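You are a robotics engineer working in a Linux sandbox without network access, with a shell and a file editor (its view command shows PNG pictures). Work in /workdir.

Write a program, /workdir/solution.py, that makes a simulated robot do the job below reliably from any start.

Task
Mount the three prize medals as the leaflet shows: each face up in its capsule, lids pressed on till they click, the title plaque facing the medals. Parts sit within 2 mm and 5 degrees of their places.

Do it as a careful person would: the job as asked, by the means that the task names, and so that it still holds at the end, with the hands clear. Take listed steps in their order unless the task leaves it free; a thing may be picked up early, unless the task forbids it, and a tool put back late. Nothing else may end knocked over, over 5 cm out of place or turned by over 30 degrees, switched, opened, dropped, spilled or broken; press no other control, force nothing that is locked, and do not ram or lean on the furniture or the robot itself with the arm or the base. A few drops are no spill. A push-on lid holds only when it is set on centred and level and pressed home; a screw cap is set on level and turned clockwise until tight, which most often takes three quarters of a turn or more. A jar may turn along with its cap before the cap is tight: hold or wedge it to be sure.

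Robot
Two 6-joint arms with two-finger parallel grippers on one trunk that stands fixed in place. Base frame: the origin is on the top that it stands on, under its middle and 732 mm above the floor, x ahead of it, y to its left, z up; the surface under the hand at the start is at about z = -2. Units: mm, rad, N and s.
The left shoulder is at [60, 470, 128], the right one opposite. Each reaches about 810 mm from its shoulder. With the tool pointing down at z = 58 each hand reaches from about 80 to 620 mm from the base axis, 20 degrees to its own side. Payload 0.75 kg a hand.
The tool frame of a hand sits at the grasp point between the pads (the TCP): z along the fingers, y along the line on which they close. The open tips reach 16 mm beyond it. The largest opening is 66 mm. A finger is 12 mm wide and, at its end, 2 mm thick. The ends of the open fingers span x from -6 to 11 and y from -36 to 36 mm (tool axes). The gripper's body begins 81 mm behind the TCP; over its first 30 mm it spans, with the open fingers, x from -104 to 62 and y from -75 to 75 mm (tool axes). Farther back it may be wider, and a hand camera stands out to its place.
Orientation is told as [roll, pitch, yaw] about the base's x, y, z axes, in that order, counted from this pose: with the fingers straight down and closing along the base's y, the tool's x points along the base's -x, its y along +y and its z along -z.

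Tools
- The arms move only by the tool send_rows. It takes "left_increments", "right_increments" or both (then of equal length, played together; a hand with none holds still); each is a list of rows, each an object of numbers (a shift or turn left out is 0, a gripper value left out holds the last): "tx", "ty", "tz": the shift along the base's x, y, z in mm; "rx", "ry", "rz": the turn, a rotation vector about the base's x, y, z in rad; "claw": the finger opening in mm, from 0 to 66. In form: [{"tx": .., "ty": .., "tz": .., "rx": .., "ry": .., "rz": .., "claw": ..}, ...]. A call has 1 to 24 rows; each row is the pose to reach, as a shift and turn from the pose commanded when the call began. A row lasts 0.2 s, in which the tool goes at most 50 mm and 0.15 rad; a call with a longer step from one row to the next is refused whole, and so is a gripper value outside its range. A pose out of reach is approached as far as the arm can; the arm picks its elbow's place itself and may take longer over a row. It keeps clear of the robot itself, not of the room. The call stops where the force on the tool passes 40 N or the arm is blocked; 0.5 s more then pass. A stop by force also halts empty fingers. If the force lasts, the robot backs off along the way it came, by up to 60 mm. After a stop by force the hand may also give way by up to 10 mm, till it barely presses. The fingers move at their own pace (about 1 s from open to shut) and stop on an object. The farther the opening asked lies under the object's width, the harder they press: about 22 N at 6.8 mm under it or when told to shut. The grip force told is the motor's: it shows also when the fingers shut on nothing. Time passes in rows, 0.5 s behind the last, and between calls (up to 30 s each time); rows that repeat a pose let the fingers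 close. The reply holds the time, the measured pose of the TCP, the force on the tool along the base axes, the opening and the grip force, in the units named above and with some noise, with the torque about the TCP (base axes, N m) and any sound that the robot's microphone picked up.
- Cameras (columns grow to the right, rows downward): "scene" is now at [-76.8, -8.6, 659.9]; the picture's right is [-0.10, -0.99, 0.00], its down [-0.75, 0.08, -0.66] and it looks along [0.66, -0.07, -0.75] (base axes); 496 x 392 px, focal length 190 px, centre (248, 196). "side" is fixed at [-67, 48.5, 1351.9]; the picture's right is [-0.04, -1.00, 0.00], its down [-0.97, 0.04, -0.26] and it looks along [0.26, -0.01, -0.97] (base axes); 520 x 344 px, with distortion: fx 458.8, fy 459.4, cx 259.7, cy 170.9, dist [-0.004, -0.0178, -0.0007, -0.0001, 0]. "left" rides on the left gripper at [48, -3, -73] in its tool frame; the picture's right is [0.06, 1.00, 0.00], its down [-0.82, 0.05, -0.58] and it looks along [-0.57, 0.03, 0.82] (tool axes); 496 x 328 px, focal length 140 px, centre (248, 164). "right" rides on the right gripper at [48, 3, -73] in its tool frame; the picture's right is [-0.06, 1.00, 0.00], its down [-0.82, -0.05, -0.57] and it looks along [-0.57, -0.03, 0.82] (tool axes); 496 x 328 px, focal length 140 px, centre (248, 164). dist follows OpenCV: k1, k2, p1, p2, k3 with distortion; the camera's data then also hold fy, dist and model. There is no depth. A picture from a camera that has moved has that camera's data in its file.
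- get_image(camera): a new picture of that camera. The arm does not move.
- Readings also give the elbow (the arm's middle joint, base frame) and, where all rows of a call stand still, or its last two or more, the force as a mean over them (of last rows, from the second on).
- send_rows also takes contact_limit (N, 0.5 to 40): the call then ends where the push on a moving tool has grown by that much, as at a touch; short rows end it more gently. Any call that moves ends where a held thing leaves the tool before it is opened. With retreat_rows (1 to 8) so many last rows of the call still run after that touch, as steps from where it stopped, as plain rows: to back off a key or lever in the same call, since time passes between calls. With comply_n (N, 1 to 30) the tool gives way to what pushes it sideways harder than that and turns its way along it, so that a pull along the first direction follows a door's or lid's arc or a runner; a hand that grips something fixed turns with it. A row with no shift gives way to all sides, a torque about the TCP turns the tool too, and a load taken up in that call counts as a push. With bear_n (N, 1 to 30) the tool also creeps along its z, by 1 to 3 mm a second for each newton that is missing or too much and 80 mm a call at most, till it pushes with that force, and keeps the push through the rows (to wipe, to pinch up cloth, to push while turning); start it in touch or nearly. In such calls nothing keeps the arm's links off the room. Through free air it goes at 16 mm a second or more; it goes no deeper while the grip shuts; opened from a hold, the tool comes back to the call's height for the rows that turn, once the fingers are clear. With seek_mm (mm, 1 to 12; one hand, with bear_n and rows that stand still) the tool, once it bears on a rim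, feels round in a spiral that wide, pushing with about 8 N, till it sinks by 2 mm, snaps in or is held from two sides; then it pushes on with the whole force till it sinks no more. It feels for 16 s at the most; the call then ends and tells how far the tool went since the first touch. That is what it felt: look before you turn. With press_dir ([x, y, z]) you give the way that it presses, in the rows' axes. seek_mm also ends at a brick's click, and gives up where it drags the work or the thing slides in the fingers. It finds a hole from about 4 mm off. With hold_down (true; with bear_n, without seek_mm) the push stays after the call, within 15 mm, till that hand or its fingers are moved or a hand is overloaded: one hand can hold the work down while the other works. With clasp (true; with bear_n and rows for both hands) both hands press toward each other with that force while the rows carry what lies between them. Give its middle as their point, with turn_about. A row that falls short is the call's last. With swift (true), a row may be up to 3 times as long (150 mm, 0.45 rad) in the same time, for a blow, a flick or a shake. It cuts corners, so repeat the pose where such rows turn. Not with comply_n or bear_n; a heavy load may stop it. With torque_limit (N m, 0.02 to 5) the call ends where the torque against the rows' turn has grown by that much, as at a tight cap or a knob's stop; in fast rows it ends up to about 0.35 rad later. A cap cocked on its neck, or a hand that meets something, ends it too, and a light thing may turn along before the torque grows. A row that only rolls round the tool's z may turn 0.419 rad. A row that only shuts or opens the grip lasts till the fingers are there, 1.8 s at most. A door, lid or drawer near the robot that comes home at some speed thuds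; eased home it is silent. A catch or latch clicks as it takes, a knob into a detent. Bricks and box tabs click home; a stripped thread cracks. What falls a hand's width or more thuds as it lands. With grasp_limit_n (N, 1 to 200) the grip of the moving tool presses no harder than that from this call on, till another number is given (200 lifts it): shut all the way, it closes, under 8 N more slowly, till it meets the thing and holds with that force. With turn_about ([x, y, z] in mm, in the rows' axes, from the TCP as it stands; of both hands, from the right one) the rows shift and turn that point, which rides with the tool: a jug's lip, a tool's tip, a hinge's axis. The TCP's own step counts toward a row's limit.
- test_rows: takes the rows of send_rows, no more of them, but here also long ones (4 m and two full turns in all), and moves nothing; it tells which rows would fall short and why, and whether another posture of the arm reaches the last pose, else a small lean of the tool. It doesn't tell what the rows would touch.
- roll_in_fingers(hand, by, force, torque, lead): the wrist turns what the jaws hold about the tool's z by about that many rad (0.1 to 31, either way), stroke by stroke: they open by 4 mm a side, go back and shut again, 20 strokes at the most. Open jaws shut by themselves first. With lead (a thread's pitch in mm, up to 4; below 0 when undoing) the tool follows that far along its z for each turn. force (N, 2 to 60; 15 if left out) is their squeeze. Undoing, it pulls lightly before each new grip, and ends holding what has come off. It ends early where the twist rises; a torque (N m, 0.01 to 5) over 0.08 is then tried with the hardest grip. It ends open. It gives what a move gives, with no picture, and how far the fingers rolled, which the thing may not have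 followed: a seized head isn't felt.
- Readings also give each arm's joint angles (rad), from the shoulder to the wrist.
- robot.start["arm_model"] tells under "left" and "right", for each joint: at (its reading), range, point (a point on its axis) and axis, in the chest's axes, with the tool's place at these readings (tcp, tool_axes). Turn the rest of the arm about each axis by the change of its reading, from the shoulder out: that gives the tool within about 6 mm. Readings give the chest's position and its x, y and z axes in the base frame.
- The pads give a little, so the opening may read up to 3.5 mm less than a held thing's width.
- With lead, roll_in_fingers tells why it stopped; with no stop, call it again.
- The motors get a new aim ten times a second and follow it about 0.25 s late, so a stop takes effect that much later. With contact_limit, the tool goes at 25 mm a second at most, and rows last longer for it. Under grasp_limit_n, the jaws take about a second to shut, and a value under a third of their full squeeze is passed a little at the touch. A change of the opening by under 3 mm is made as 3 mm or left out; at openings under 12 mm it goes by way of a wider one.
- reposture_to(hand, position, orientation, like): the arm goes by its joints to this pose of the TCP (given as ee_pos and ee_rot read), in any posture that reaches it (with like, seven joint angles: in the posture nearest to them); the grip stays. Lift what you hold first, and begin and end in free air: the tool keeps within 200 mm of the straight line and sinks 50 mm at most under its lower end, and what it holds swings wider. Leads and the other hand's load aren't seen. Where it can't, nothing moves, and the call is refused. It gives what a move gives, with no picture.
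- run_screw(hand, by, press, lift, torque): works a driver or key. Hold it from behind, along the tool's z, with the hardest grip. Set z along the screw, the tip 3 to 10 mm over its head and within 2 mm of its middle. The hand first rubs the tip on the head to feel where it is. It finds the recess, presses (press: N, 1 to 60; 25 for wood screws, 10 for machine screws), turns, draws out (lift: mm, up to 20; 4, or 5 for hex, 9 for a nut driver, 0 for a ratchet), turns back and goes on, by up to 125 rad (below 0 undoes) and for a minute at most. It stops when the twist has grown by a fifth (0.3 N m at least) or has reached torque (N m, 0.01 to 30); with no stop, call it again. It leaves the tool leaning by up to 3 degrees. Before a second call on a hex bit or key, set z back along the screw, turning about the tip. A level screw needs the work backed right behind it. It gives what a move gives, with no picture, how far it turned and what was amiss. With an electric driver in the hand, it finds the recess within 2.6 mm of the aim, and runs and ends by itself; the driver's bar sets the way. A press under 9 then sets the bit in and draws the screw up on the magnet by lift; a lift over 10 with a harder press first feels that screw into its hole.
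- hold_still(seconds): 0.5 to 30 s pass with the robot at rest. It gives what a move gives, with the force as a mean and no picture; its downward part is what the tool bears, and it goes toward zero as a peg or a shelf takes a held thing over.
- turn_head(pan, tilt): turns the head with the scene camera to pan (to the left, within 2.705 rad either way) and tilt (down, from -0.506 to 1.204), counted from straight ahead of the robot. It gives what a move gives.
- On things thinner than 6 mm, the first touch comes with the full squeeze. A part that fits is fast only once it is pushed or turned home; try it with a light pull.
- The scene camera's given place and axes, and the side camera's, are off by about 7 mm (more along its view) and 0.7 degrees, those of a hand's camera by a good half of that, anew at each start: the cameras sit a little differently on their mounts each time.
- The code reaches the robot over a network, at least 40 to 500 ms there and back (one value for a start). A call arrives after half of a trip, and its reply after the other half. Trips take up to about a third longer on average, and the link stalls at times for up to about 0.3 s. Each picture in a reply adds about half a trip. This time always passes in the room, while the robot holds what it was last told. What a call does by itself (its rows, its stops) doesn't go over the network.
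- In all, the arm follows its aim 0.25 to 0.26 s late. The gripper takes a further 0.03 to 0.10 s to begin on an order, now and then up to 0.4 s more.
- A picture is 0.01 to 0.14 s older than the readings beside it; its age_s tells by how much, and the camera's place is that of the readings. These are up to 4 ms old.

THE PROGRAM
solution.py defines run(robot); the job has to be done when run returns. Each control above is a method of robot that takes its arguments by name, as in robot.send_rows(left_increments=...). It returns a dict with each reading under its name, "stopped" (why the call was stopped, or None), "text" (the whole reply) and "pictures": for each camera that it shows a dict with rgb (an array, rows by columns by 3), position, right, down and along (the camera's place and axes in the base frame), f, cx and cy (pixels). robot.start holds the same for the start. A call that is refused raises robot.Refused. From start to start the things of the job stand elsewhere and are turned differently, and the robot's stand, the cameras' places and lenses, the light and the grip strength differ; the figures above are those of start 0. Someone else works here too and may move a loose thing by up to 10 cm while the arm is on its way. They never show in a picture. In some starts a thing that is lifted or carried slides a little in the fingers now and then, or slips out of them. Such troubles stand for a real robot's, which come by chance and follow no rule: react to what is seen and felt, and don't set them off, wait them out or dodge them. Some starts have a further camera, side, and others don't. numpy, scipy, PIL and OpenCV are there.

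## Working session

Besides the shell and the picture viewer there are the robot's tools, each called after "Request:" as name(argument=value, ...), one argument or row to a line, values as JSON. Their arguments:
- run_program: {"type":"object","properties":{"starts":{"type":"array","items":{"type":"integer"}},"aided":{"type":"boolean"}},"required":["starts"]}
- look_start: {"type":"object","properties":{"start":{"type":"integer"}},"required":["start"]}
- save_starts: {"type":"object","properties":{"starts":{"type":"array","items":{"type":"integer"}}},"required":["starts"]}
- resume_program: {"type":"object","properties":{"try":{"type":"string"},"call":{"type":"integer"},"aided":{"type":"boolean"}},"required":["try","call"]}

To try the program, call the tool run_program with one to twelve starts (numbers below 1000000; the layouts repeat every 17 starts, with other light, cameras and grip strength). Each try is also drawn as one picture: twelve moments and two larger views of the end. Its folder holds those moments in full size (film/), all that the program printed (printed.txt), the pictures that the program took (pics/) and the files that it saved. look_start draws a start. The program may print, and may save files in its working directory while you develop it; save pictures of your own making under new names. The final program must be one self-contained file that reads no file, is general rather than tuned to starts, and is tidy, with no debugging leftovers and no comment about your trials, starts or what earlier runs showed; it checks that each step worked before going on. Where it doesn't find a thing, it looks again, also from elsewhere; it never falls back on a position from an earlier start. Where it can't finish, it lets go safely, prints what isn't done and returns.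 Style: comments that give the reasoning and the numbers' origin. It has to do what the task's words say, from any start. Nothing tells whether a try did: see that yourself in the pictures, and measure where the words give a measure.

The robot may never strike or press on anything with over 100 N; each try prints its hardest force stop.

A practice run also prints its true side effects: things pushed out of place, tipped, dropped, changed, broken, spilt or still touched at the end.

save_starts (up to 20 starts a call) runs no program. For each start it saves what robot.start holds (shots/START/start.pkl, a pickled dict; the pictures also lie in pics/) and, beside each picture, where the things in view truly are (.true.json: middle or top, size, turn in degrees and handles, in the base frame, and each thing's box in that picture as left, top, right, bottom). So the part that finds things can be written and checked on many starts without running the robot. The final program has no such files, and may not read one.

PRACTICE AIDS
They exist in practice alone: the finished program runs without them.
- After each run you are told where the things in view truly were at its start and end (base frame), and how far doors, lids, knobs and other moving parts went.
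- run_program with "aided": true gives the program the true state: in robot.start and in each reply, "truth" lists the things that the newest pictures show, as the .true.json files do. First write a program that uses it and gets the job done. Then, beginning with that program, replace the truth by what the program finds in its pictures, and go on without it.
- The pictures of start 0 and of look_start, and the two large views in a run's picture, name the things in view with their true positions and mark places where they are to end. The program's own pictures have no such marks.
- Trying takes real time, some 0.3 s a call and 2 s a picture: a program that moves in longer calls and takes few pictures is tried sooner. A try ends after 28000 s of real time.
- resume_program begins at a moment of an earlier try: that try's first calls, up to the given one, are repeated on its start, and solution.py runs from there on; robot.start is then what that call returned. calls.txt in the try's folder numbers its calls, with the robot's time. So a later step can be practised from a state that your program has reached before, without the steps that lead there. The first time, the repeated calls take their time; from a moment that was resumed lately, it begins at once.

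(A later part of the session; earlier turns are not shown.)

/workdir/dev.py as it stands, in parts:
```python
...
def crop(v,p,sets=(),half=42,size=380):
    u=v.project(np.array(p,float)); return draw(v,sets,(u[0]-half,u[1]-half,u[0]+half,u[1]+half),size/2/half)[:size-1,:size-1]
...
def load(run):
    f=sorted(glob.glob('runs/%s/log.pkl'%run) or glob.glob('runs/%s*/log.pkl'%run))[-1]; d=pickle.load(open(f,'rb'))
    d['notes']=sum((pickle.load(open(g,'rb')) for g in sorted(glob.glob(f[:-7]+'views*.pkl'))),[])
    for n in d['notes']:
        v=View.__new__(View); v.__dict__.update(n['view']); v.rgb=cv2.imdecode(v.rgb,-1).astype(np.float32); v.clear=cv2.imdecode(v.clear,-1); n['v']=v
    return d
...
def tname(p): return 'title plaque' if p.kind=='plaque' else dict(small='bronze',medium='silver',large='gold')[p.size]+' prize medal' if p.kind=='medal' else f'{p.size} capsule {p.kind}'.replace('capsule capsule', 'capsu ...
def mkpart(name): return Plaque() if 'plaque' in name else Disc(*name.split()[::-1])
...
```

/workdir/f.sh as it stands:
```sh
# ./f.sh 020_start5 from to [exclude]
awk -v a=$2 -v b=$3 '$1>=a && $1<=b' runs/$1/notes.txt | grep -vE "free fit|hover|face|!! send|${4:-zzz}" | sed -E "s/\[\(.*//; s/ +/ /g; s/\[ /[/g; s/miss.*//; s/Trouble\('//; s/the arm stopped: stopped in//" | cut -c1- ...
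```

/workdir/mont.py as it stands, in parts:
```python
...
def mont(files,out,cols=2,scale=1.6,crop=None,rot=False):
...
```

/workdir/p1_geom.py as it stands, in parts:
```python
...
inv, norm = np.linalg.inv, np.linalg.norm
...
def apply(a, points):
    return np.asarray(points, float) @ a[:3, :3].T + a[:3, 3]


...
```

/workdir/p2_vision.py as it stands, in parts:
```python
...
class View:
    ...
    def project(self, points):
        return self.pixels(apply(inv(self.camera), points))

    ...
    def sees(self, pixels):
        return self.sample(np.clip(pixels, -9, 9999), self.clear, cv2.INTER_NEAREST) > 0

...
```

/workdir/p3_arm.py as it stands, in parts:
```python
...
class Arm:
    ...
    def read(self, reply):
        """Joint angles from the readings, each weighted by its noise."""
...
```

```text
truly, at the end (base frame, mm): small capsule cup middle [243.0, 125.0, 36.0], turned 40.0 degrees; bronze prize medal middle [242.0, 126.0, 41.0], turned -93.0 degrees; large capsule cup middle [240.0, 48.0, 36.0], turned 41.0 degrees; gold prize medal middle [239.0, 48.0, 41.0], turned -94.0 degrees; medium capsule cup middle [236.0, -28.0, 36.0], turned -35.0 degrees; silver prize medal middle [236.0, -29.0, 41.0], turned -93.0 degrees; title plaque middle [289.0, 46.0, 43.0], turned -93.0 degrees; small capsule lid middle [243.0, 125.0, 42.0], turned -87.0 degrees; large capsule lid middle [240.0, 48.0, 42.0], turned 161.0 degrees; medium capsule lid middle [236.0, -28.0, 42.0], turned -88.0 degrees; numbering press knob middle [251.0, -527.0, 72.0], turned to -0.0 degrees (shut 0.0, open 18.0); library seal press lever middle [288.0, 622.0, 130.0], turned to -0.0 degrees (shut 0.0, open 26.0); numbering press middle [255.0, -527.0, 40.0], turned -93.0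 degrees; library seal press seal die middle [315.0, 621.0, 56.0], slid to -0.0 (shut 0.0, open 16.0); postage printer print key middle [528.0, -331.0, 127.0], slid to -0.0 (shut 0.0, open 3.0); library seal press middle [315.0, 621.0, 47.0], turned -93.0 degrees
truly, parts that move: numbering press knob turns from 0 (shut) to 18 (open) degrees: -0 at the start, -0 to -0 on the way, -0 at the end; postage printer print key slides from 0 (shut) to 3 (open) mm: -0 at the start, -0 to -0 on the way, -0 at the end; library seal press lever turns from 0 (shut) to 26 (open) degrees: -0 at the start, -0 to -0 on the way, -0 at the end; library seal press seal die slides from 0 (shut) to 16 (open) mm: -0 at the start, -0 to -0 on the way, -0 at the end; sleeve heat sealer bar turns from 0 (shut) to 24 (open) degrees: -0 at the start, -0 to -0 on the way, -0 at the end; desk right top drawer slides from 0 (shut) to 360 (open) mm: 0 at the start, 0 to 0 on the way, 0 at the end
All three medals and the plaque are mounted.

start 150: the program ran to its end; ended at 774 s after 478 calls; force stops 0; side effects: none; picture: runs/027_start150/film.png
truly, at the start (base frame, mm): small capsule cup middle [174.0, 216.0, 14.0], turned 161.0 degrees; bronze prize medal middle [347.0, -70.0, 24.0], turned -97.0 degrees; large capsule cup middle [263.0, 111.0, 21.0], turned 1.0 degrees; gold prize medal middle [336.0, -159.0, 24.0], turned -97.0 degrees; medium capsule cup middle [389.0, 230.0, 21.0], turned -109.0 degrees; silver prize medal middle [358.0, 24.0, 24.0], turned -97.0 degrees; title plaque middle [394.0, 141.0, 28.0], turned -97.0 degrees; small capsule lid middle [289.0, -238.0, 17.0], turned 53.0 degrees; large capsule lid middle [139.0, -255.0,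 17.0], turned 18.0 degrees; medium capsule lid middle [279.0, -318.0, 17.0], turned -127.0 degrees; medal board middle [282.0, -62.0, 10.0], turned -97.0 degrees; medal stand middle [237.0, -57.0, 25.0], turned -97.0 degrees; medal leaflet middle [556.0, -102.0, 131.0], turned -94.0 degrees; sleeve heat sealer bar middle [594.0, 249.0, 94.0], turned to -0.0 degrees (shut 0.0, open 24.0); library seal press lever middle [313.0, 513.0, 131.0], turned to -0.0 degrees (shut 0.0, open 26.0); sleeve heat sealer middle [584.0, 250.0, 36.0], turned -97.0 degrees
truly, at the end (base frame, mm): small capsule cup middle [235.0, 19.0, 37.0], turned -144.0 degrees; bronze prize medal middle [236.0, 20.0, 42.0], turned -99.0 degrees; large capsule cup middle [227.0, -57.0, 37.0], turned -20.0 degrees; gold prize medal middle [227.0, -56.0, 42.0], turned -95.0 degrees; medium capsule cup middle [218.0, -134.0, 37.0], turned -174.0 degrees; silver prize medal middle [218.0, -135.0, 42.0], turned -101.0 degrees; title plaque middle [276.0, -62.0, 44.0], turned -97.0 degrees; small capsule lid middle [235.0, 19.0, 43.0], turned 79.0 degrees; large capsule lid middle [227.0, -57.0, 43.0], turned 26.0 degrees; medium capsule lid middle [218.0, -134.0, 43.0], turned -103.0 degrees; library seal press lever middle [313.0, 513.0, 131.0], turned to -0.0 degrees (shut 0.0, open 26.0); library seal press seal die middle [339.0, 510.0, 57.0], slid to -0.0 (shut 0.0, open 16.0); postage printer print key middle [489.0, -454.0, 128.0], slid to -0.0 (shut 0.0, open 3.0); library seal press middle [339.0, 510.0, 48.0], turned -97.0 degrees; numbering press knob middle [201.0, -632.0, 73.0], turned to -0.0 degrees (shut 0.0, open 18.0); postage printer middle [502.0, -455.0, 61.0], turned -97.0 degrees
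truly, parts that move: sleeve heat sealer bar turns from 0 (shut) to 24 (open) degrees: -0 at the start, -0 to -0 on the way, -0 at the end; library seal press lever turns from 0 (shut) to 26 (open) degrees: -0 at the start, -0 to -0 on the way, -0 at the end; library seal press seal die slides from 0 (shut) to 16 (open) mm: -0 at the start, -0 to -0 on the way, -0 at the end; postage printer print key slides from 0 (shut) to 3 (open) mm: -0 at the start, -0 to -0 on the way, -0 at the end; numbering press knob turns from 0 (shut) to 18 (open) degrees: -0 at the start, -0 to -0 on the way, -0 at the end; coin counting bank zero key slides from 0 (shut) to 3 (open) mm: -0 at the start, -0 to -0 on the way, -0 at the end; hole punch lever turns from 0 (shut) to 20 (open) degrees: -0 at the start, -0 to -0 on the way, -0 at the end; desk right top drawer slides from 0 (shut) to 360 (open) mm: 0 at the start, 0 to 0 on the way, 0 at the end
The turn of the medium medal could not be checked.
All three medals and the plaque are mounted.

start 151: the program ran to its end; ended at 643 s after 440 calls; force stops 0; side effects: none; picture: runs/027_start151/film.png
truly, at the start (base frame, mm): small capsule cup middle [399.0, 243.0, 18.0], turned -88.0 degrees; bronze prize medal middle [351.0, -71.0, 25.0], turned -96.0 degrees; large capsule cup middle [280.0, 95.0, 22.0], turned 82.0 degrees; gold prize medal middle [341.0, -161.0, 25.0], turned -96.0 degrees; medium capsule cup middle [322.0, 176.0, 22.0], turned 71.0 degrees; silver prize medal middle [361.0, 23.0, 25.0], turned -96.0 degrees; title plaque middle [398.0, 140.0, 30.0], turned -96.0 degrees; small capsule lid middle [326.0, -251.0, 18.0], turned -71.0 degrees; large capsule lid middle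 [148.0, -344.0, 18.0], turned 175.0 degrees; medium capsule lid middle [324.0, -365.0, 18.0], turned 56.0 degrees; medal stand middle [242.0, -59.0, 27.0], turned -96.0 degrees; medal board middle [286.0, -64.0, 12.0], turned -96.0 degrees; medal leaflet middle [528.0, -125.0, 132.0], turned -95.0 degrees; sleeve heat sealer bar middle [597.0, 248.0, 96.0], turned to -0.0 degrees (shut 0.0, open 24.0); picture postcard middle [687.0, -174.0, 308.0], turned -96.0 degrees; library seal press lever middle [314.0, 512.0, 132.0], turned to -0.0 degrees (shut 0.0, open 26.0)
truly, at the end (base frame, mm): small capsule cup middle [239.0, 18.0, 38.0], turned 151.0 degrees; bronze prize medal middle [239.0, 19.0, 44.0], turned -98.0 degrees; large capsule cup middle [231.0, -58.0, 38.0], turned 74.0 degrees; gold prize medal middle [231.0, -59.0, 44.0], turned -96.0 degrees; medium capsule cup middle [222.0, -135.0, 38.0], turned 17.0 degrees; silver prize medal middle [222.0, -136.0, 44.0], turned -95.0 degrees; title plaque middle [280.0, -62.0, 46.0], turned -96.0 degrees; small capsule lid middle [239.0, 18.0, 45.0], turned -41.0 degrees; large capsule lid middle [231.0, -58.0, 45.0], turned -157.0 degrees; medium capsule lid middle [222.0, -135.0, 45.0], turned 81.0 degrees; library seal press lever middle [314.0, 512.0, 132.0], turned to -0.0 degrees (shut 0.0, open 26.0); library seal press seal die middle [341.0, 509.0, 58.0], slid to -0.0 (shut 0.0, open 16.0); postage printer print key middle [495.0, -455.0, 130.0], slid to -0.0 (shut 0.0, open 3.0); library seal press middle [341.0, 509.0, 50.0], turned -96.0 degrees; numbering press knob middle [207.0, -634.0, 75.0], turned to -0.0 degrees (shut 0.0, open 18.0); postage printer middle [508.0, -456.0, 62.0], turned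 -96.0 degrees
truly, parts that move: sleeve heat sealer bar turns from 0 (shut) to 24 (open) degrees: -0 at the start, -0 to -0 on the way, -0 at the end; library seal press lever turns from 0 (shut) to 26 (open) degrees: -0 at the start, -0 to -0 on the way, -0 at the end; library seal press seal die slides from 0 (shut) to 16 (open) mm: -0 at the start, -0 to -0 on the way, -0 at the end; postage printer print key slides from 0 (shut) to 3 (open) mm: -0 at the start, -0 to -0 on the way, -0 at the end; numbering press knob turns from 0 (shut) to 18 (open) degrees: -0 at the start, -0 to -0 on the way, -0 at the end; coin counting bank zero key slides from 0 (shut) to 3 (open) mm: -0 at the start, -0 to -0 on the way, -0 at the end; hole punch lever turns from 0 (shut) to 20 (open) degrees: -0 at the start, -0 to -0 on the way, -0 at the end; desk right top drawer slides from 0 (shut) to 360 (open) mm: 30.3 at the start, 30.3 to 30.3 on the way, 30.3 at the end
All three medals and the plaque are mounted.

start 152: the program ran to its end; ended at 650 s after 446 calls; force stops 0; side effects: none; picture: runs/027_start152/film.png
truly, at the start (base frame, mm): small capsule cup middle [146.0, 311.0, 14.0], turned -157.0 degrees; bronze prize medal middle [374.0, 68.0, 21.0], turned -83.0 degrees; large capsule cup middle [245.0, 244.0, 18.0], turned 100.0 degrees; gold prize medal middle [385.0, -21.0, 21.0], turned -83.0 degrees; medium capsule cup middle [295.0, 364.0, 18.0], turned -118.0 degrees; silver prize medal middle [363.0, 162.0, 21.0], turned -83.0 degrees; title plaque middle [372.0, 284.0, 26.0], turned -83.0 degrees; small capsule lid middle [390.0, -177.0, 14.0], turned 45.0 degrees; large capsule lid middle [243.0, -228.0, 14.0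], turned 119.0 degrees; medium capsule lid middle [310.0, -124.0, 14.0], turned 99.0 degrees; numbering press knob middle [363.0, -512.0, 71.0], turned to -0.0 degrees (shut 0.0, open 18.0); numbering press middle [367.0, -512.0, 39.0], turned -83.0 degrees; library seal press lever middle [206.0, 627.0, 128.0], turned to -0.0 degrees (shut 0.0, open 26.0); library seal press seal die middle [232.0, 630.0, 55.0], slid to -0.0 (shut 0.0, open 16.0); sleeve heat sealer bar middle [541.0, 436.0, 92.0], turned to -0.0 degrees (shut 0.0, open 24.0); postage printer print key middle [603.0, -272.0, 126.0], slid to -0.0 (shut 0.0, open 3.0)
truly, at the end (base frame, mm): small capsule cup middle [245.0, 130.0, 34.0], turned 170.0 degrees; bronze prize medal middle [245.0, 130.0, 40.0], turned -83.0 degrees; large capsule cup middle [254.0, 54.0, 34.0], turned 84.0 degrees; gold prize medal middle [254.0, 53.0, 40.0], turned -81.0 degrees; medium capsule cup middle [264.0, -24.0, 34.0], turned -166.0 degrees; silver prize medal middle [265.0, -24.0, 40.0], turned -83.0 degrees; title plaque middle [303.0, 61.0, 42.0], turned -83.0 degrees; small capsule lid middle [245.0, 130.0, 41.0], turned 120.0 degrees; large capsule lid middle [254.0, 54.0, 41.0], turned 134.0 degrees; medium capsule lid middle [264.0, -24.0, 41.0], turned 104.0 degrees; numbering press knob middle [363.0, -512.0, 71.0], turned to -0.0 degrees (shut 0.0, open 18.0); library seal press lever middle [206.0, 627.0, 128.0], turned to -0.0 degrees (shut 0.0, open 26.0); numbering press middle [367.0, -512.0, 39.0], turned -83.0 degrees; library seal press seal die middle [232.0, 630.0, 55.0], slid to -0.0 (shut 0.0, open 16.0); sleeve heat sealer bar middle [541.0, 436.0, 92.0], turned to -0.0 degrees (shut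 0.0, open 24.0); library seal press middle [232.0, 630.0, 46.0], turned -83.0 degrees
truly, parts that move: numbering press knob turns from 0 (shut) to 18 (open) degrees: -0 at the start, -0 to -0 on the way, -0 at the end; library seal press lever turns from 0 (shut) to 26 (open) degrees: -0 at the start, -0 to -0 on the way, -0 at the end; library seal press seal die slides from 0 (shut) to 16 (open) mm: -0 at the start, -0 to -0 on the way, -0 at the end; sleeve heat sealer bar turns from 0 (shut) to 24 (open) degrees: -0 at the start, -0 to -0 on the way, -0 at the end; postage printer print key slides from 0 (shut) to 3 (open) mm: -0 at the start, -0 to -0 on the way, -0 at the end; desk right top drawer slides from 0 (shut) to 360 (open) mm: 0 at the start, 0 to 0 on the way, 0 at the end
All three medals and the plaque are mounted.

start 153: the program ran to its end; ended at 715 s after 477 calls; force stops 0; side effects: none; picture: runs/027_start153/film.png
truly, at the start (base frame, mm): small capsule cup middle [248.0, 296.0, 20.0], turned -15.0 degrees; bronze prize medal middle [383.0, 2.0, 23.0], turned -96.0 degrees; large capsule cup middle [267.0, 190.0, 20.0], turned -96.0 degrees; gold prize medal middle [374.0, -87.0, 23.0], turned -96.0 degrees; medium capsule cup middle [316.0, 295.0, 20.0], turned -161.0 degrees; silver prize medal middle [393.0, 97.0, 23.0], turned -96.0 degrees; title plaque middle [428.0, 214.0, 28.0], turned -96.0 degrees; small capsule lid middle [381.0, -193.0, 16.0], turned 84.0 degrees; large capsule lid middle [161.0, -301.0, 10.0], turned -45.0 degrees; medium capsule lid middle [169.0, -154.0, 13.0], turned -169.0 degrees; medal stand middle [274.0, 13.0, 25.0], turned -96.0 degrees; medal board middle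 [319.0, 9.0, 10.0], turned -96.0 degrees; library seal press lever middle [342.0, 584.0, 130.0], turned to -0.0 degrees (shut 0.0, open 26.0); library seal press seal die middle [369.0, 582.0, 56.0], slid to -0.0 (shut 0.0, open 16.0); medal leaflet middle [584.0, -15.0, 130.0], turned -100.0 degrees; library seal press middle [369.0, 582.0, 48.0], turned -96.0 degrees
truly, at the end (base frame, mm): small capsule cup middle [271.0, 91.0, 36.0], turned -33.0 degrees; bronze prize medal middle [270.0, 91.0, 42.0], turned -96.0 degrees; large capsule cup middle [263.0, 15.0, 36.0], turned -102.0 degrees; gold prize medal middle [325.0, -42.0, 29.0], turned -97.0 degrees; medium capsule cup middle [255.0, -63.0, 36.0], turned 169.0 degrees; silver prize medal middle [255.0, -64.0, 42.0], turned -95.0 degrees; title plaque middle [312.0, 10.0, 44.0], turned -96.0 degrees; small capsule lid middle [271.0, 91.0, 43.0], turned 107.0 degrees; large capsule lid middle [161.0, -301.0, 10.0], turned -45.0 degrees; medium capsule lid middle [255.0, -63.0, 43.0], turned 157.0 degrees; library seal press lever middle [342.0, 584.0, 130.0], turned to -0.0 degrees (shut 0.0, open 26.0); numbering press knob middle [244.0, -562.0, 73.0], turned to -0.0 degrees (shut 0.0, open 18.0); library seal press seal die middle [369.0, 582.0, 56.0], slid to -0.0 (shut 0.0, open 16.0); numbering press middle [248.0, -562.0, 41.0], turned -96.0 degrees; postage printer print key middle [531.0, -380.0, 128.0], slid to -0.0 (shut 0.0, open 3.0); library seal press middle [369.0, 582.0, 48.0], turned -96.0 degrees
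truly, parts that move: library seal press lever turns from 0 (shut) to 26 (open) degrees: -0 at the start, -0 to -0 on the way, -0 at the end; library seal press seal die slides from 0 (shut) to 16 (open) mm: -0 at the start, -0 to -0 on the way, -0 at the end; numbering press knob turns from 0 (shut) to 18 (open) degrees: -0 at the start, -0 to -0 on the way, -0 at the end; postage printer print key slides from 0 (shut) to 3 (open) mm: -0 at the start, -0 to -0 on the way, -0 at the end; sleeve heat sealer bar turns from 0 (shut) to 24 (open) degrees: -0 at the start, -0 to -0 on the way, -0 at the end; coin counting bank zero key slides from 0 (shut) to 3 (open) mm: -0 at the start, -0 to -0 on the way, -0 at the end; desk right top drawer slides from 0 (shut) to 360 (open) mm: 0 at the start, 0 to 0 on the way, 0 at the end
large medal: it is not to be found
Not done: large medal, large lid, large capsule

start 154: the program ran to its end; ended at 711 s after 468 calls; force stops 0; side effects: none; picture: runs/027_start154/film.png
truly, at the start (base frame, mm): small capsule cup middle [173.0, 211.0, 6.0], turned -27.0 degrees; bronze prize medal middle [371.0, -68.0, 16.0], turned -92.0 degrees; large capsule cup middle [331.0, 191.0, 13.0], turned -10.0 degrees; gold prize medal middle [368.0, -158.0, 16.0], turned -92.0 degrees; medium capsule cup middle [253.0, 256.0, 9.0], turned -89.0 degrees; silver prize medal middle [374.0, 27.0, 16.0], turned -92.0 degrees; title plaque middle [401.0, 146.0, 21.0], turned -92.0 degrees; small capsule lid middle [332.0, -234.0, 9.0], turned 131.0 degrees; large capsule lid middle [204.0, -383.0, 6.0], turned 56.0 degrees; medium capsule lid middle [170.0, -241.0, 7.0], turned 43.0 degrees; postage printer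 print key middle [546.0, -439.0, 121.0], slid to -0.0 (shut 0.0, open 3.0); postage printer middle [558.0, -439.0, 53.0], turned -92.0 degrees; sleeve heat sealer bar middle [591.0, 270.0, 87.0], turned to -0.0 degrees (shut 0.0, open 24.0); numbering press knob middle [273.0, -640.0, 66.0], turned to -0.0 degrees (shut 0.0, open 18.0); library seal press lever middle [288.0, 510.0, 124.0], turned to -0.0 degrees (shut 0.0, open 26.0); sleeve heat sealer middle [580.0, 271.0, 29.0], turned -92.0 degrees
truly, at the end (base frame, mm): small capsule cup middle [253.0, 11.0, 29.0], turned 31.0 degrees; bronze prize medal middle [253.0, 11.0, 35.0], turned -91.0 degrees; large capsule cup middle [250.0, -65.0, 29.0], turned -36.0 degrees; gold prize medal middle [250.0, -65.0, 35.0], turned -90.0 degrees; medium capsule cup middle [248.0, -143.0, 29.0], turned -92.0 degrees; silver prize medal middle [247.0, -144.0, 35.0], turned -92.0 degrees; title plaque middle [300.0, -65.0, 37.0], turned -92.0 degrees; small capsule lid middle [253.0, 11.0, 36.0], turned 157.0 degrees; large capsule lid middle [250.0, -65.0, 36.0], turned 60.0 degrees; medium capsule lid middle [248.0, -143.0, 36.0], turned -55.0 degrees; library seal press lever middle [288.0, 510.0, 124.0], turned to -0.0 degrees (shut 0.0, open 26.0); library seal press seal die middle [315.0, 509.0, 50.0], slid to -0.0 (shut 0.0, open 16.0); library seal press middle [315.0, 509.0, 41.0], turned -92.0 degrees; numbering press knob middle [273.0, -640.0, 66.0], turned to -0.0 degrees (shut 0.0, open 18.0); postage printer print key middle [546.0, -439.0, 121.0], slid to -0.0 (shut 0.0, open 3.0); hole punch lever middle [299.0, 700.0, 66.0], turned to -0.0 degrees (shut 0.0, open 20.0)
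truly, parts that move: postage printer print key slides from 0 (shut) to 3 (open) mm: -0 at the start, -0 to -0 on the way, -0 at the end; sleeve heat sealer bar turns from 0 (shut) to 24 (open) degrees: -0 at the start, -0 to -0 on the way, -0 at the end; numbering press knob turns from 0 (shut) to 18 (open) degrees: -0 at the start, -0 to -0 on the way, -0 at the end; library seal press lever turns from 0 (shut) to 26 (open) degrees: -0 at the start, -0 to -0 on the way, -0 at the end; library seal press seal die slides from 0 (shut) to 16 (open) mm: -0 at the start, -0 to -0 on the way, -0 at the end; hole punch lever turns from 0 (shut) to 20 (open) degrees: -0 at the start, -0 to -0 on the way, -0 at the end; coin counting bank zero key slides from 0 (shut) to 3 (open) mm: -0 at the start, -0 to -0 on the way, -0 at the end; desk right top drawer slides from 0 (shut) to 360 (open) mm: 0 at the start, 0 to 0 on the way, 0 at the end
All three medals and the plaque are mounted.

start 155: the program ran to its end; ended at 744 s after 486 calls; force stops 0; side effects: none; picture: runs/027_start155/film.png
truly, at the start (base frame, mm): small capsule cup middle [229.0, 273.0, 13.0], turned 105.0 degrees; bronze prize medal middle [366.0, 5.0, 16.0], turned -94.0 degrees; large capsule cup middle [316.0, 286.0, 13.0], turned -2.0 degrees; gold prize medal middle [360.0, -85.0, 16.0], turned -94.0 degrees; medium capsule cup middle [458.0, 245.0, 7.0], turned 172.0 degrees; silver prize medal middle [372.0, 100.0, 16.0], turned -94.0 degrees; title plaque middle [402.0, 218.0, 20.0], turned -94.0 degrees; small capsule lid middle [359.0, -220.0, 9.0], turned 61.0 degrees; large capsule lid middle [226.0, -302.0, 7.0], turned 83.0 degrees; medium capsule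 lid middle [158.0, -167.0, 6.0], turned 179.0 degrees; medal stand middle [256.0, 12.0, 17.0], turned -94.0 degrees; medal board middle [301.0, 9.0, 2.0], turned -94.0 degrees; medal leaflet middle [556.0, -55.0, 123.0], turned -97.0 degrees; sleeve heat sealer bar middle [597.0, 336.0, 87.0], turned to -0.0 degrees (shut 0.0, open 24.0); library seal press lever middle [301.0, 585.0, 123.0], turned to -0.0 degrees (shut 0.0, open 26.0); sleeve heat sealer middle [586.0, 337.0, 28.0], turned -94.0 degrees
truly, at the end (base frame, mm): small capsule cup middle [250.0, 88.0, 29.0], turned 87.0 degrees; bronze prize medal middle [250.0, 88.0, 34.0], turned -94.0 degrees; large capsule cup middle [246.0, 12.0, 29.0], turned -32.0 degrees; gold prize medal middle [245.0, 12.0, 34.0], turned -92.0 degrees; medium capsule cup middle [241.0, -64.0, 29.0], turned 93.0 degrees; silver prize medal middle [241.0, -65.0, 34.0], turned -93.0 degrees; title plaque middle [295.0, 10.0, 36.0], turned -94.0 degrees; small capsule lid middle [250.0, 88.0, 35.0], turned 89.0 degrees; large capsule lid middle [246.0, 12.0, 35.0], turned 164.0 degrees; medium capsule lid middle [241.0, -64.0, 35.0], turned 98.0 degrees; library seal press lever middle [301.0, 585.0, 123.0], turned to -0.0 degrees (shut 0.0, open 26.0); numbering press knob middle [250.0, -564.0, 65.0], turned to -0.0 degrees (shut 0.0, open 18.0); library seal press seal die middle [328.0, 584.0, 49.0], slid to -0.0 (shut 0.0, open 16.0); postage printer print key middle [529.0, -371.0, 120.0], slid to -0.0 (shut 0.0, open 3.0); numbering press middle [254.0, -564.0, 33.0], turned -94.0 degrees; library seal press middle [328.0, 584.0, 40.0], turned -94.0 degrees
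truly, parts that move: sleeve heat sealer bar turns from 0 (shut) to 24 (open) degrees: -0 at the start, -0 to -0 on the way, -0 at the end; library seal press lever turns from 0 (shut) to 26 (open) degrees: -0 at the start, -0 to -0 on the way, -0 at the end; library seal press seal die slides from 0 (shut) to 16 (open) mm: -0 at the start, -0 to -0 on the way, -0 at the end; numbering press knob turns from 0 (shut) to 18 (open) degrees: -0 at the start, -0 to -0 on the way, -0 at the end; postage printer print key slides from 0 (shut) to 3 (open) mm: -0 at the start, -0 to -0 on the way, -0 at the end; desk right top drawer slides from 0 (shut) to 360 (open) mm: 0 at the start, 0 to 0 on the way, 0 at the end
All three medals and the plaque are mounted.

start 156: the program ran to its end; ended at 830 s after 435 calls; force stops 0; side effects: none; picture: runs/027_start156/film.png
truly, at the start (base frame, mm): small capsule cup middle [418.0, 278.0, 9.0], turned 48.0 degrees; bronze prize medal middle [366.0, 32.0, 18.0], turned -85.0 degrees; large capsule cup middle [298.0, 247.0, 15.0], turned 95.0 degrees; gold prize medal middle [373.0, -58.0, 18.0], turned -85.0 degrees; medium capsule cup middle [326.0, 335.0, 15.0], turned -46.0 degrees; silver prize medal middle [358.0, 127.0, 18.0], turned -85.0 degrees; title plaque middle [371.0, 248.0, 23.0], turned -85.0 degrees; small capsule lid middle [411.0, -169.0, 11.0], turned -179.0 degrees; large capsule lid middle [214.0, -286.0, 8.0], turned 76.0 degrees; medium capsule lid middle [311.0, -292.0, 8.0], turned 14.0 degrees; medal stand middle [256.0, 23.0, 20.0], turned -85.0 degrees; medal board middle [301.0, 27.0, 5.0], turned -85.0 degrees; medal leaflet middle [573.0, 32.0, 125.0], turned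 -82.0 degrees; sleeve heat sealer bar middle [547.0, 393.0, 89.0], turned to -0.0 degrees (shut 0.0, open 24.0); library seal press lever middle [219.0, 597.0, 125.0], turned to -0.0 degrees (shut 0.0, open 26.0); sleeve heat sealer middle [536.0, 392.0, 31.0], turned -85.0 degrees
truly, at the end (base frame, mm): small capsule cup middle [239.0, 98.0, 31.0], turned 1.0 degrees; bronze prize medal middle [239.0, 98.0, 37.0], turned -83.0 degrees; large capsule cup middle [245.0, 22.0, 31.0], turned 72.0 degrees; gold prize medal middle [244.0, 22.0, 37.0], turned -84.0 degrees; medium capsule cup middle [251.0, -55.0, 31.0], turned -86.0 degrees; silver prize medal middle [251.0, -56.0, 37.0], turned -84.0 degrees; title plaque middle [294.0, 27.0, 39.0], turned -85.0 degrees; small capsule lid middle [239.0, 98.0, 38.0], turned -162.0 degrees; large capsule lid middle [245.0, 22.0, 38.0], turned 111.0 degrees; medium capsule lid middle [251.0, -55.0, 38.0], turned 117.0 degrees; numbering press knob middle [332.0, -548.0, 68.0], turned to -0.0 degrees (shut 0.0, open 18.0); library seal press lever middle [219.0, 597.0, 125.0], turned to -0.0 degrees (shut 0.0, open 26.0); library seal press seal die middle [246.0, 599.0, 51.0], slid to -0.0 (shut 0.0, open 16.0); numbering press middle [336.0, -547.0, 36.0], turned -85.0 degrees; library seal press middle [246.0, 599.0, 43.0], turned -85.0 degrees; sleeve heat sealer bar middle [547.0, 393.0, 89.0], turned to -0.0 degrees (shut 0.0, open 24.0)
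truly, parts that move: sleeve heat sealer bar turns from 0 (shut) to 24 (open) degrees: -0 at the start, -0 to -0 on the way, -0 at the end; library seal press lever turns from 0 (shut) to 26 (open) degrees: -0 at the start, -0 to -0 on the way, -0 at the end; library seal press seal die slides from 0 (shut) to 16 (open) mm: -0 at the start, -0 to -0 on the way, -0 at the end; numbering press knob turns from 0 (shut) to 18 (open) degrees: -0 at the start, -0 to -0 on the way, -0 at the end; postage printer print key slides from 0 (shut) to 3 (open) mm: -0 at the start, -0 to -0 on the way, -0 at the end; desk right top drawer slides from 0 (shut) to 360 (open) mm: 66.8 at the start, 66.8 to 66.8 on the way, 66.8 at the end
All three medals and the plaque are mounted.

start 157: the program ran to its end; ended at 689 s after 392 calls; force stops 0; side effects: none; picture: runs/027_start157/film.png
truly, at the start (base frame, mm): small capsule cup middle [447.0, 216.0, 21.0], turned -8.0 degrees; bronze prize medal middle [383.0, -4.0, 24.0], turned -91.0 degrees; large capsule cup middle [300.0, 188.0, 21.0], turned 31.0 degrees; gold prize medal middle [381.0, -94.0, 24.0], turned -91.0 degrees; medium capsule cup middle [328.0, 267.0, 21.0], turned -106.0 degrees; silver prize medal middle [386.0, 91.0, 24.0], turned -91.0 degrees; title plaque middle [412.0, 210.0, 28.0], turned -91.0 degrees; small capsule lid middle [405.0, -198.0, 17.0], turned 82.0 degrees; large capsule lid middle [266.0, -307.0, 17.0], turned -89.0 degrees; medium capsule lid middle [173.0, -177.0, 11.0], turned -148.0 degrees; medal stand middle [273.0, -2.0, 25.0], turned -91.0 degrees; medal board middle [318.0, -3.0, 10.0], turned -91.0 degrees; medal leaflet middle [586.0,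 -49.0, 131.0], turned -95.0 degrees; sleeve heat sealer bar middle [601.0, 335.0, 95.0], turned to -0.0 degrees (shut 0.0, open 24.0); library seal press lever middle [297.0, 573.0, 131.0], turned to -0.0 degrees (shut 0.0, open 26.0); sleeve heat sealer middle [590.0, 336.0, 36.0], turned -91.0 degrees
truly, at the end (base frame, mm): small capsule cup middle [264.0, 74.0, 37.0], turned -94.0 degrees; bronze prize medal middle [264.0, 74.0, 42.0], turned -94.0 degrees; large capsule cup middle [263.0, -2.0, 37.0], turned 16.0 degrees; gold prize medal middle [262.0, -2.0, 42.0], turned -91.0 degrees; medium capsule cup middle [260.0, -79.0, 37.0], turned -136.0 degrees; silver prize medal middle [260.0, -80.0, 42.0], turned -92.0 degrees; title plaque middle [312.0, -2.0, 44.0], turned -91.0 degrees; small capsule lid middle [264.0, 74.0, 43.0], turned 99.0 degrees; large capsule lid middle [263.0, -2.0, 43.0], turned -59.0 degrees; medium capsule lid middle [260.0, -79.0, 43.0], turned 176.0 degrees; numbering press knob middle [289.0, -577.0, 73.0], turned to -0.0 degrees (shut 0.0, open 18.0); library seal press seal die middle [324.0, 572.0, 57.0], slid to -0.0 (shut 0.0, open 16.0); library seal press middle [324.0, 572.0, 48.0], turned -91.0 degrees; numbering press middle [292.0, -577.0, 41.0], turned -91.0 degrees; postage printer print key middle [560.0, -374.0, 128.0], slid to -0.0 (shut 0.0, open 3.0); postage printer middle [573.0, -374.0, 61.0], turned -91.0 degrees
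truly, parts that move: sleeve heat sealer bar turns from 0 (shut) to 24 (open) degrees: -0 at the start, -0 to -0 on the way, -0 at the end; library seal press lever turns from 0 (shut) to 26 (open) degrees: -0 at the start, -0 to -0 on the way, -0 at the end; library seal press seal die slides from 0 (shut) to 16 (open) mm: -0 at the start, -0 to -0 on the way, -0 at the end; numbering press knob turns from 0 (shut) to 18 (open) degrees: -0 at the start, -0 to -0 on the way, -0 at the end; postage printer print key slides from 0 (shut) to 3 (open) mm: -0 at the start, -0 to -0 on the way, -0 at the end; coin counting bank zero key slides from 0 (shut) to 3 (open) mm: -0 at the start, -0 to -0 on the way, -0 at the end; desk right top drawer slides from 0 (shut) to 360 (open) mm: 0 at the start, 0 to 0 on the way, 0 at the end
All three medals and the plaque are mounted.
```

```bash
cd /workdir && python3 res.py 027; ./f.sh 027_start153 95 260 | head -90
```

```text
start139 456c l z16/28/27 t0/0/0 y+1 | s z16/28/27 t0/0/0 y+0 | m z16/28/27 t0/0/0 y+0 | P z16 t0 y+0
       108 TROUBLE medium cup it is not where it was')
start146 436c l z16/27/27 t0/0/0 y-1 | s z16/27/27 t0/0/0 y+0 | m z16/27/27 t0/0/0 y+0 | P z15 t0 y+0
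       150 TROUBLE small medal row 6 (left hand): the held thing left the tool; the commanded pose is now t
start148 408c l z16/27/26 t0/0/0 y+0 | s z16/27/26 t0/0/0 y-1 | m z16/27/26 t0/0/0 y+1 | P z15 t0 y+0
       234 TROUBLE large lid it is not where it was')
start149 433c l z16/27/26 t0/0/0 y-1 | s z16/27/26 t0/0/0 y+0 | m z16/27/26 t0/0/0 y+0 | P z15 t0 y+0
start150 478c l z16/27/26 t0/0/0 y+2 | s z16/27/26 t0/0/0 y-2 | m z16/27/26 t0/180/0 y-4 | P z15 t0 y+0
       37 TROUBLE large cup row 10 (left hand): the held thing left the tool; the commanded pose is now the
       237 TROUBLE medium medal row 12 (right hand): the held thing left the tool; the commanded pose is no
start151 440c l z16/28/27 t0/0/0 y+0 | s z16/28/27 t0/0/0 y-2 | m z16/28/27 t0/0/0 y+1 | P z16 t0 y+0
start152 446c l z16/28/27 t0/0/0 y+2 | s z16/28/27 t0/0/0 y+0 | m z16/28/27 t0/0/0 y+0 | P z16 t0 y+0
start153 477c l z16/15/-6 t0/46/16 y-1 | s z16/28/27 t0/0/0 y+0 | m z16/28/27 t0/0/0 y+1 | P z16 t0 y+0
       137 TROUBLE large medal row 10 (right hand): the held thing left the tool; the commanded pose is now
       233 HOPELESS large medal Hopeless('it is not to be found')
       429 TROUBLE title plaque row 5 (left hand): the held thing left the tool; the commanded pose is now 
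start154 468c l z16/28/27 t0/0/0 y+2 | s z16/28/27 t0/0/0 y+1 | m z16/28/27 t0/0/0 y+0 | P z16 t0 y+0
start155 486c l z16/27/26 t0/0/0 y+2 | s z16/27/26 t0/0/0 y+0 | m z16/27/26 t0/0/0 y+1 | P z15 t0 y+0
       216 TROUBLE medium medal row 16 (left hand): the held thing left the tool; the commanded pose is now
start156 435c l z16/28/27 t0/0/0 y+1 | s z16/28/27 t0/0/0 y+2 | m z16/28/27 t0/0/0 y+1 | P z16 t0 y+0
       246 TROUBLE large lid it is not where it was')
start157 392c l z16/27/26 t0/0/0 y+0 | s z16/27/26 t0/0/0 y-3 | m z16/27/26 t0/0/0 y-1 | P z15 t0 y+0
96 held [3.8 -0. 25.5] d [0.1 -0.1 0.1] True at [-10.4 -77.9 38.4] t6.1 TRUE [-10.4 -78.1 37.9] t6 
100 bite [-0.9 1.1 -4.3] F [0.4 2.6 1.1]
101 slid [-0.8 2. -3.6] of [-1.1 2.3 -0. ] F [-0.1 3.5 -0.1]
103 sunk [-0.4 0.3 2.4] tips 27.65 F [1.7 1.7 6.1] at [-10.8 -77.7 18.4] t5.3 TRUE [-10.4 -78. 18.9] t7
106 held [3.6 -0. 25.1] d [-0.2 -0.4 -0.6] True at [-11.1 -77.2 34.7] t6.5 TRUE [-10.5 -77.1 35. ] t8 
112 bite [-1. 0.2 -2.6] F [1.5 -1.5 3.1]
113 slid [-0.7 1.8 -3.1] of [-1.1 2.3 -0. ] F [0.6 1. -0.3]
115 sunk [0.1 0.2 1.3] tips 26.23 F [0.3 2. 5.1] at [-10.3 -77.8 17.3] t5.0 TRUE [-10.5 -77.9 16.9] t3
120 verify 0.99 [-0.1 0.8 0.3] at [-10.5 -77.2 16.3] t0.3 TRUE [-10.8 -77.3 15.9] t0 
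120 PLAN large medal 0.05 right yaw 57.21 lean 0.00 direct True
123 measure 0.92 44 at [110.8 -90.3 8.7] t0.0 TRUE [110.1 -89.8 8.9] t0 y0 
126 measure 0.98 47 at [111.7 -89.4 8.9] t0.0 TRUE [110.1 -89.8 8.9] t0 y0 
128 pre [0.1 0.3 -0.2] 0.96 err [1.8 -0.6 1. ] 
130 pre [0.3 -0.4 -0.1] 0.92 err [0.2 -1.2 0.8] 
132 pre [-0.2 0.3 -0.1] 0.96 err [0.3 -0.5 0.1] 
134 grip 43.60 jump [0.4 0.2 0. ]
136 held [3.8 -0. 17.2] d [0.3 -0.2 0.1] True at [112.6 -90.7 30.2] t0.8 TRUE [110.3 -91.8 30.9] t1 y0 
137 TROUBLE large medal  row 10 (right hand): the held thing left the tool; the commanded pose is now the measured one')
189 touch -4.82 F [0.1 -1.7 2.2] at [-10.4 0.6 27.7] t0.0 TRUE [54.8 -50.3 15.9] t50 y-1
233 HOPELESS large medal Hopeless('it is not to be found')
234 PLAN small medal 0.70 left yaw -49.84 lean 0.12 direct True
236 measure 1.00 48 at [109.5 -0.8 8.8] t0.0 TRUE [109.9 -0.4 8.9] t0 y0 
239 measure 1.00 48 at [109.3 -0.2 8.9] t0.0 TRUE [109.9 -0.4 8.9] t0 y0 
241 pre [0.2 -0.1 -0. ] 0.98 err [-1.7 -1.4 1.6] 
243 pre [-0.3 -0. -0.1] 0.98 err [1.2 1.2 0.5] 
245 grip 29.50 jump [0.4 -0.2 0.7]
247 held [4. -0.1 18.4] d [-0.2 0. -0. ] True at [110.5 1. 29.5] t0.7 TRUE [110.7 0.8 29.9] t1 y1 
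249 held [4.1 -0.2 18.1] d [0.1 -0.3 -0.1] True at [-8.4 75.5 47.3] t8.9 TRUE [-8.4 75.5 46.9] t9 y1 
257 sunk [-0.4 -0. 4.3] tips 33.84 F [-0.2 -0.6 2.7] at [-11.2 76.9 32. ] t8.3 TRUE [-11.6 77.2 31.9] t8 y3
```

```bash
cd /workdir && ./f.sh 027_start150 225 275 | head -40; cat > x3.py <<'E'
exec(open('dev.py').read())
d=load(sys.argv[1]); P=mkpart(sys.argv[2]); ims=[]
for m in d['notes']:
    if int(sys.argv[3])<=m['n']<=int(sys.argv[4]) and tname(P) in m['truth']:
        v=m['v']; c=apply(inv(m['S']),m['truth'][tname(P)]['centre'])
        if v.sees(v.project(c[None]))[0]:
            im=crop(v,c,[],140*50/norm(v.camera[:3,3]-c),380); cv2.putText(im,'%d %s'%(m['n'],m['tag']),(20,12),0,.4,(255,255,255)); ims.append(im)
mont(ims[:int(sys.argv[6]) if len(sys.argv)>6 else 8],sys.argv[5] if len(sys.argv)>5 else 'v/a.png',4,1)
E
python3 x3.py 027_start153 "large medal" 137 233; python3 x3.py 027_start150 "medium medal" 225 275 v/b.png
```

```text
225 measure 1.00 48 at [110. 95.1 8.9] t0.0 TRUE [109.8 94.7 8.9] t0 y0 
228 measure 0.98 47 at [109.5 94.6 8.6] t0.0 TRUE [109.8 94.7 8.9] t0 y0 
230 pre [-0.1 0.4 -0.2] 0.90 err [2.4 0.7 0.3] 
232 pre [0. -0. -0.2] 0.85 err [0.3 -0.3 -0.3] 
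234 grip 37.10 jump [0.5 -0. 0. ]
236 held [4. 0. 16.6] d [-0.2 -0.3 -0.2] True at [111.4 94.2 28.7] t0.4 TRUE [109.9 93.6 27.9] t1 y0 
237 TROUBLE medium medal  row 12 (right hand): the held thing left the tool; the commanded pose is now the measured one')
244 found medium medal 0.30 0.90 at [81.2 -13.9 0.5] t0.6 TRUE [81.6 -13.5 -0.1] t180 y-1
244 PLAN medium medal 0.17 right yaw 34.53 lean 0.00 direct True
246 measure 1.00 48 at [81.7 -13.7 -0.3] t0.0 TRUE [81.6 -13.5 -0.1] t180 y-1 
249 measure 0.90 43 at [81.2 -13.8 -0.5] t0.1 TRUE [81.6 -13.5 -0.1] t180 y-1 
251 pre [0.3 0.3 -0.3] 0.98 err [0.3 0.7 2.6] 
253 pre [-0.1 -0.2 -0.2] 0.96 err [-0.8 -0.9 0.7] 
255 grip 36.80 jump [-0.2 0.3 0. ]
257 held [2.3 -0. 17.8] d [0.3 -0.2 0. ] True at [81.8 -14.4 22.1] t0.4 TRUE [81.7 -14.5 21.9] t180 y-1 
259 held [2.5 -0. 17.3] d [0.1 -0.4 -0. ] True at [-7.7 -77.9 48.8] t7.3 TRUE [-7.9 -78.7 47.9] t172 y-1 
265 sunk [-0.2 -0.8 4.3] tips 33.27 F [1.2 0.7 3. ] at [-10.5 -79.5 32. ] t6.4 TRUE [-10.8 -80. 30.9] t173 y-1
274 touch -0.25 F [-0.1 -3. 5.8] at [-10.3 -78.7 27.7] t0.0 TRUE [-10.1 -79.1 26.9] t180 y-2
```

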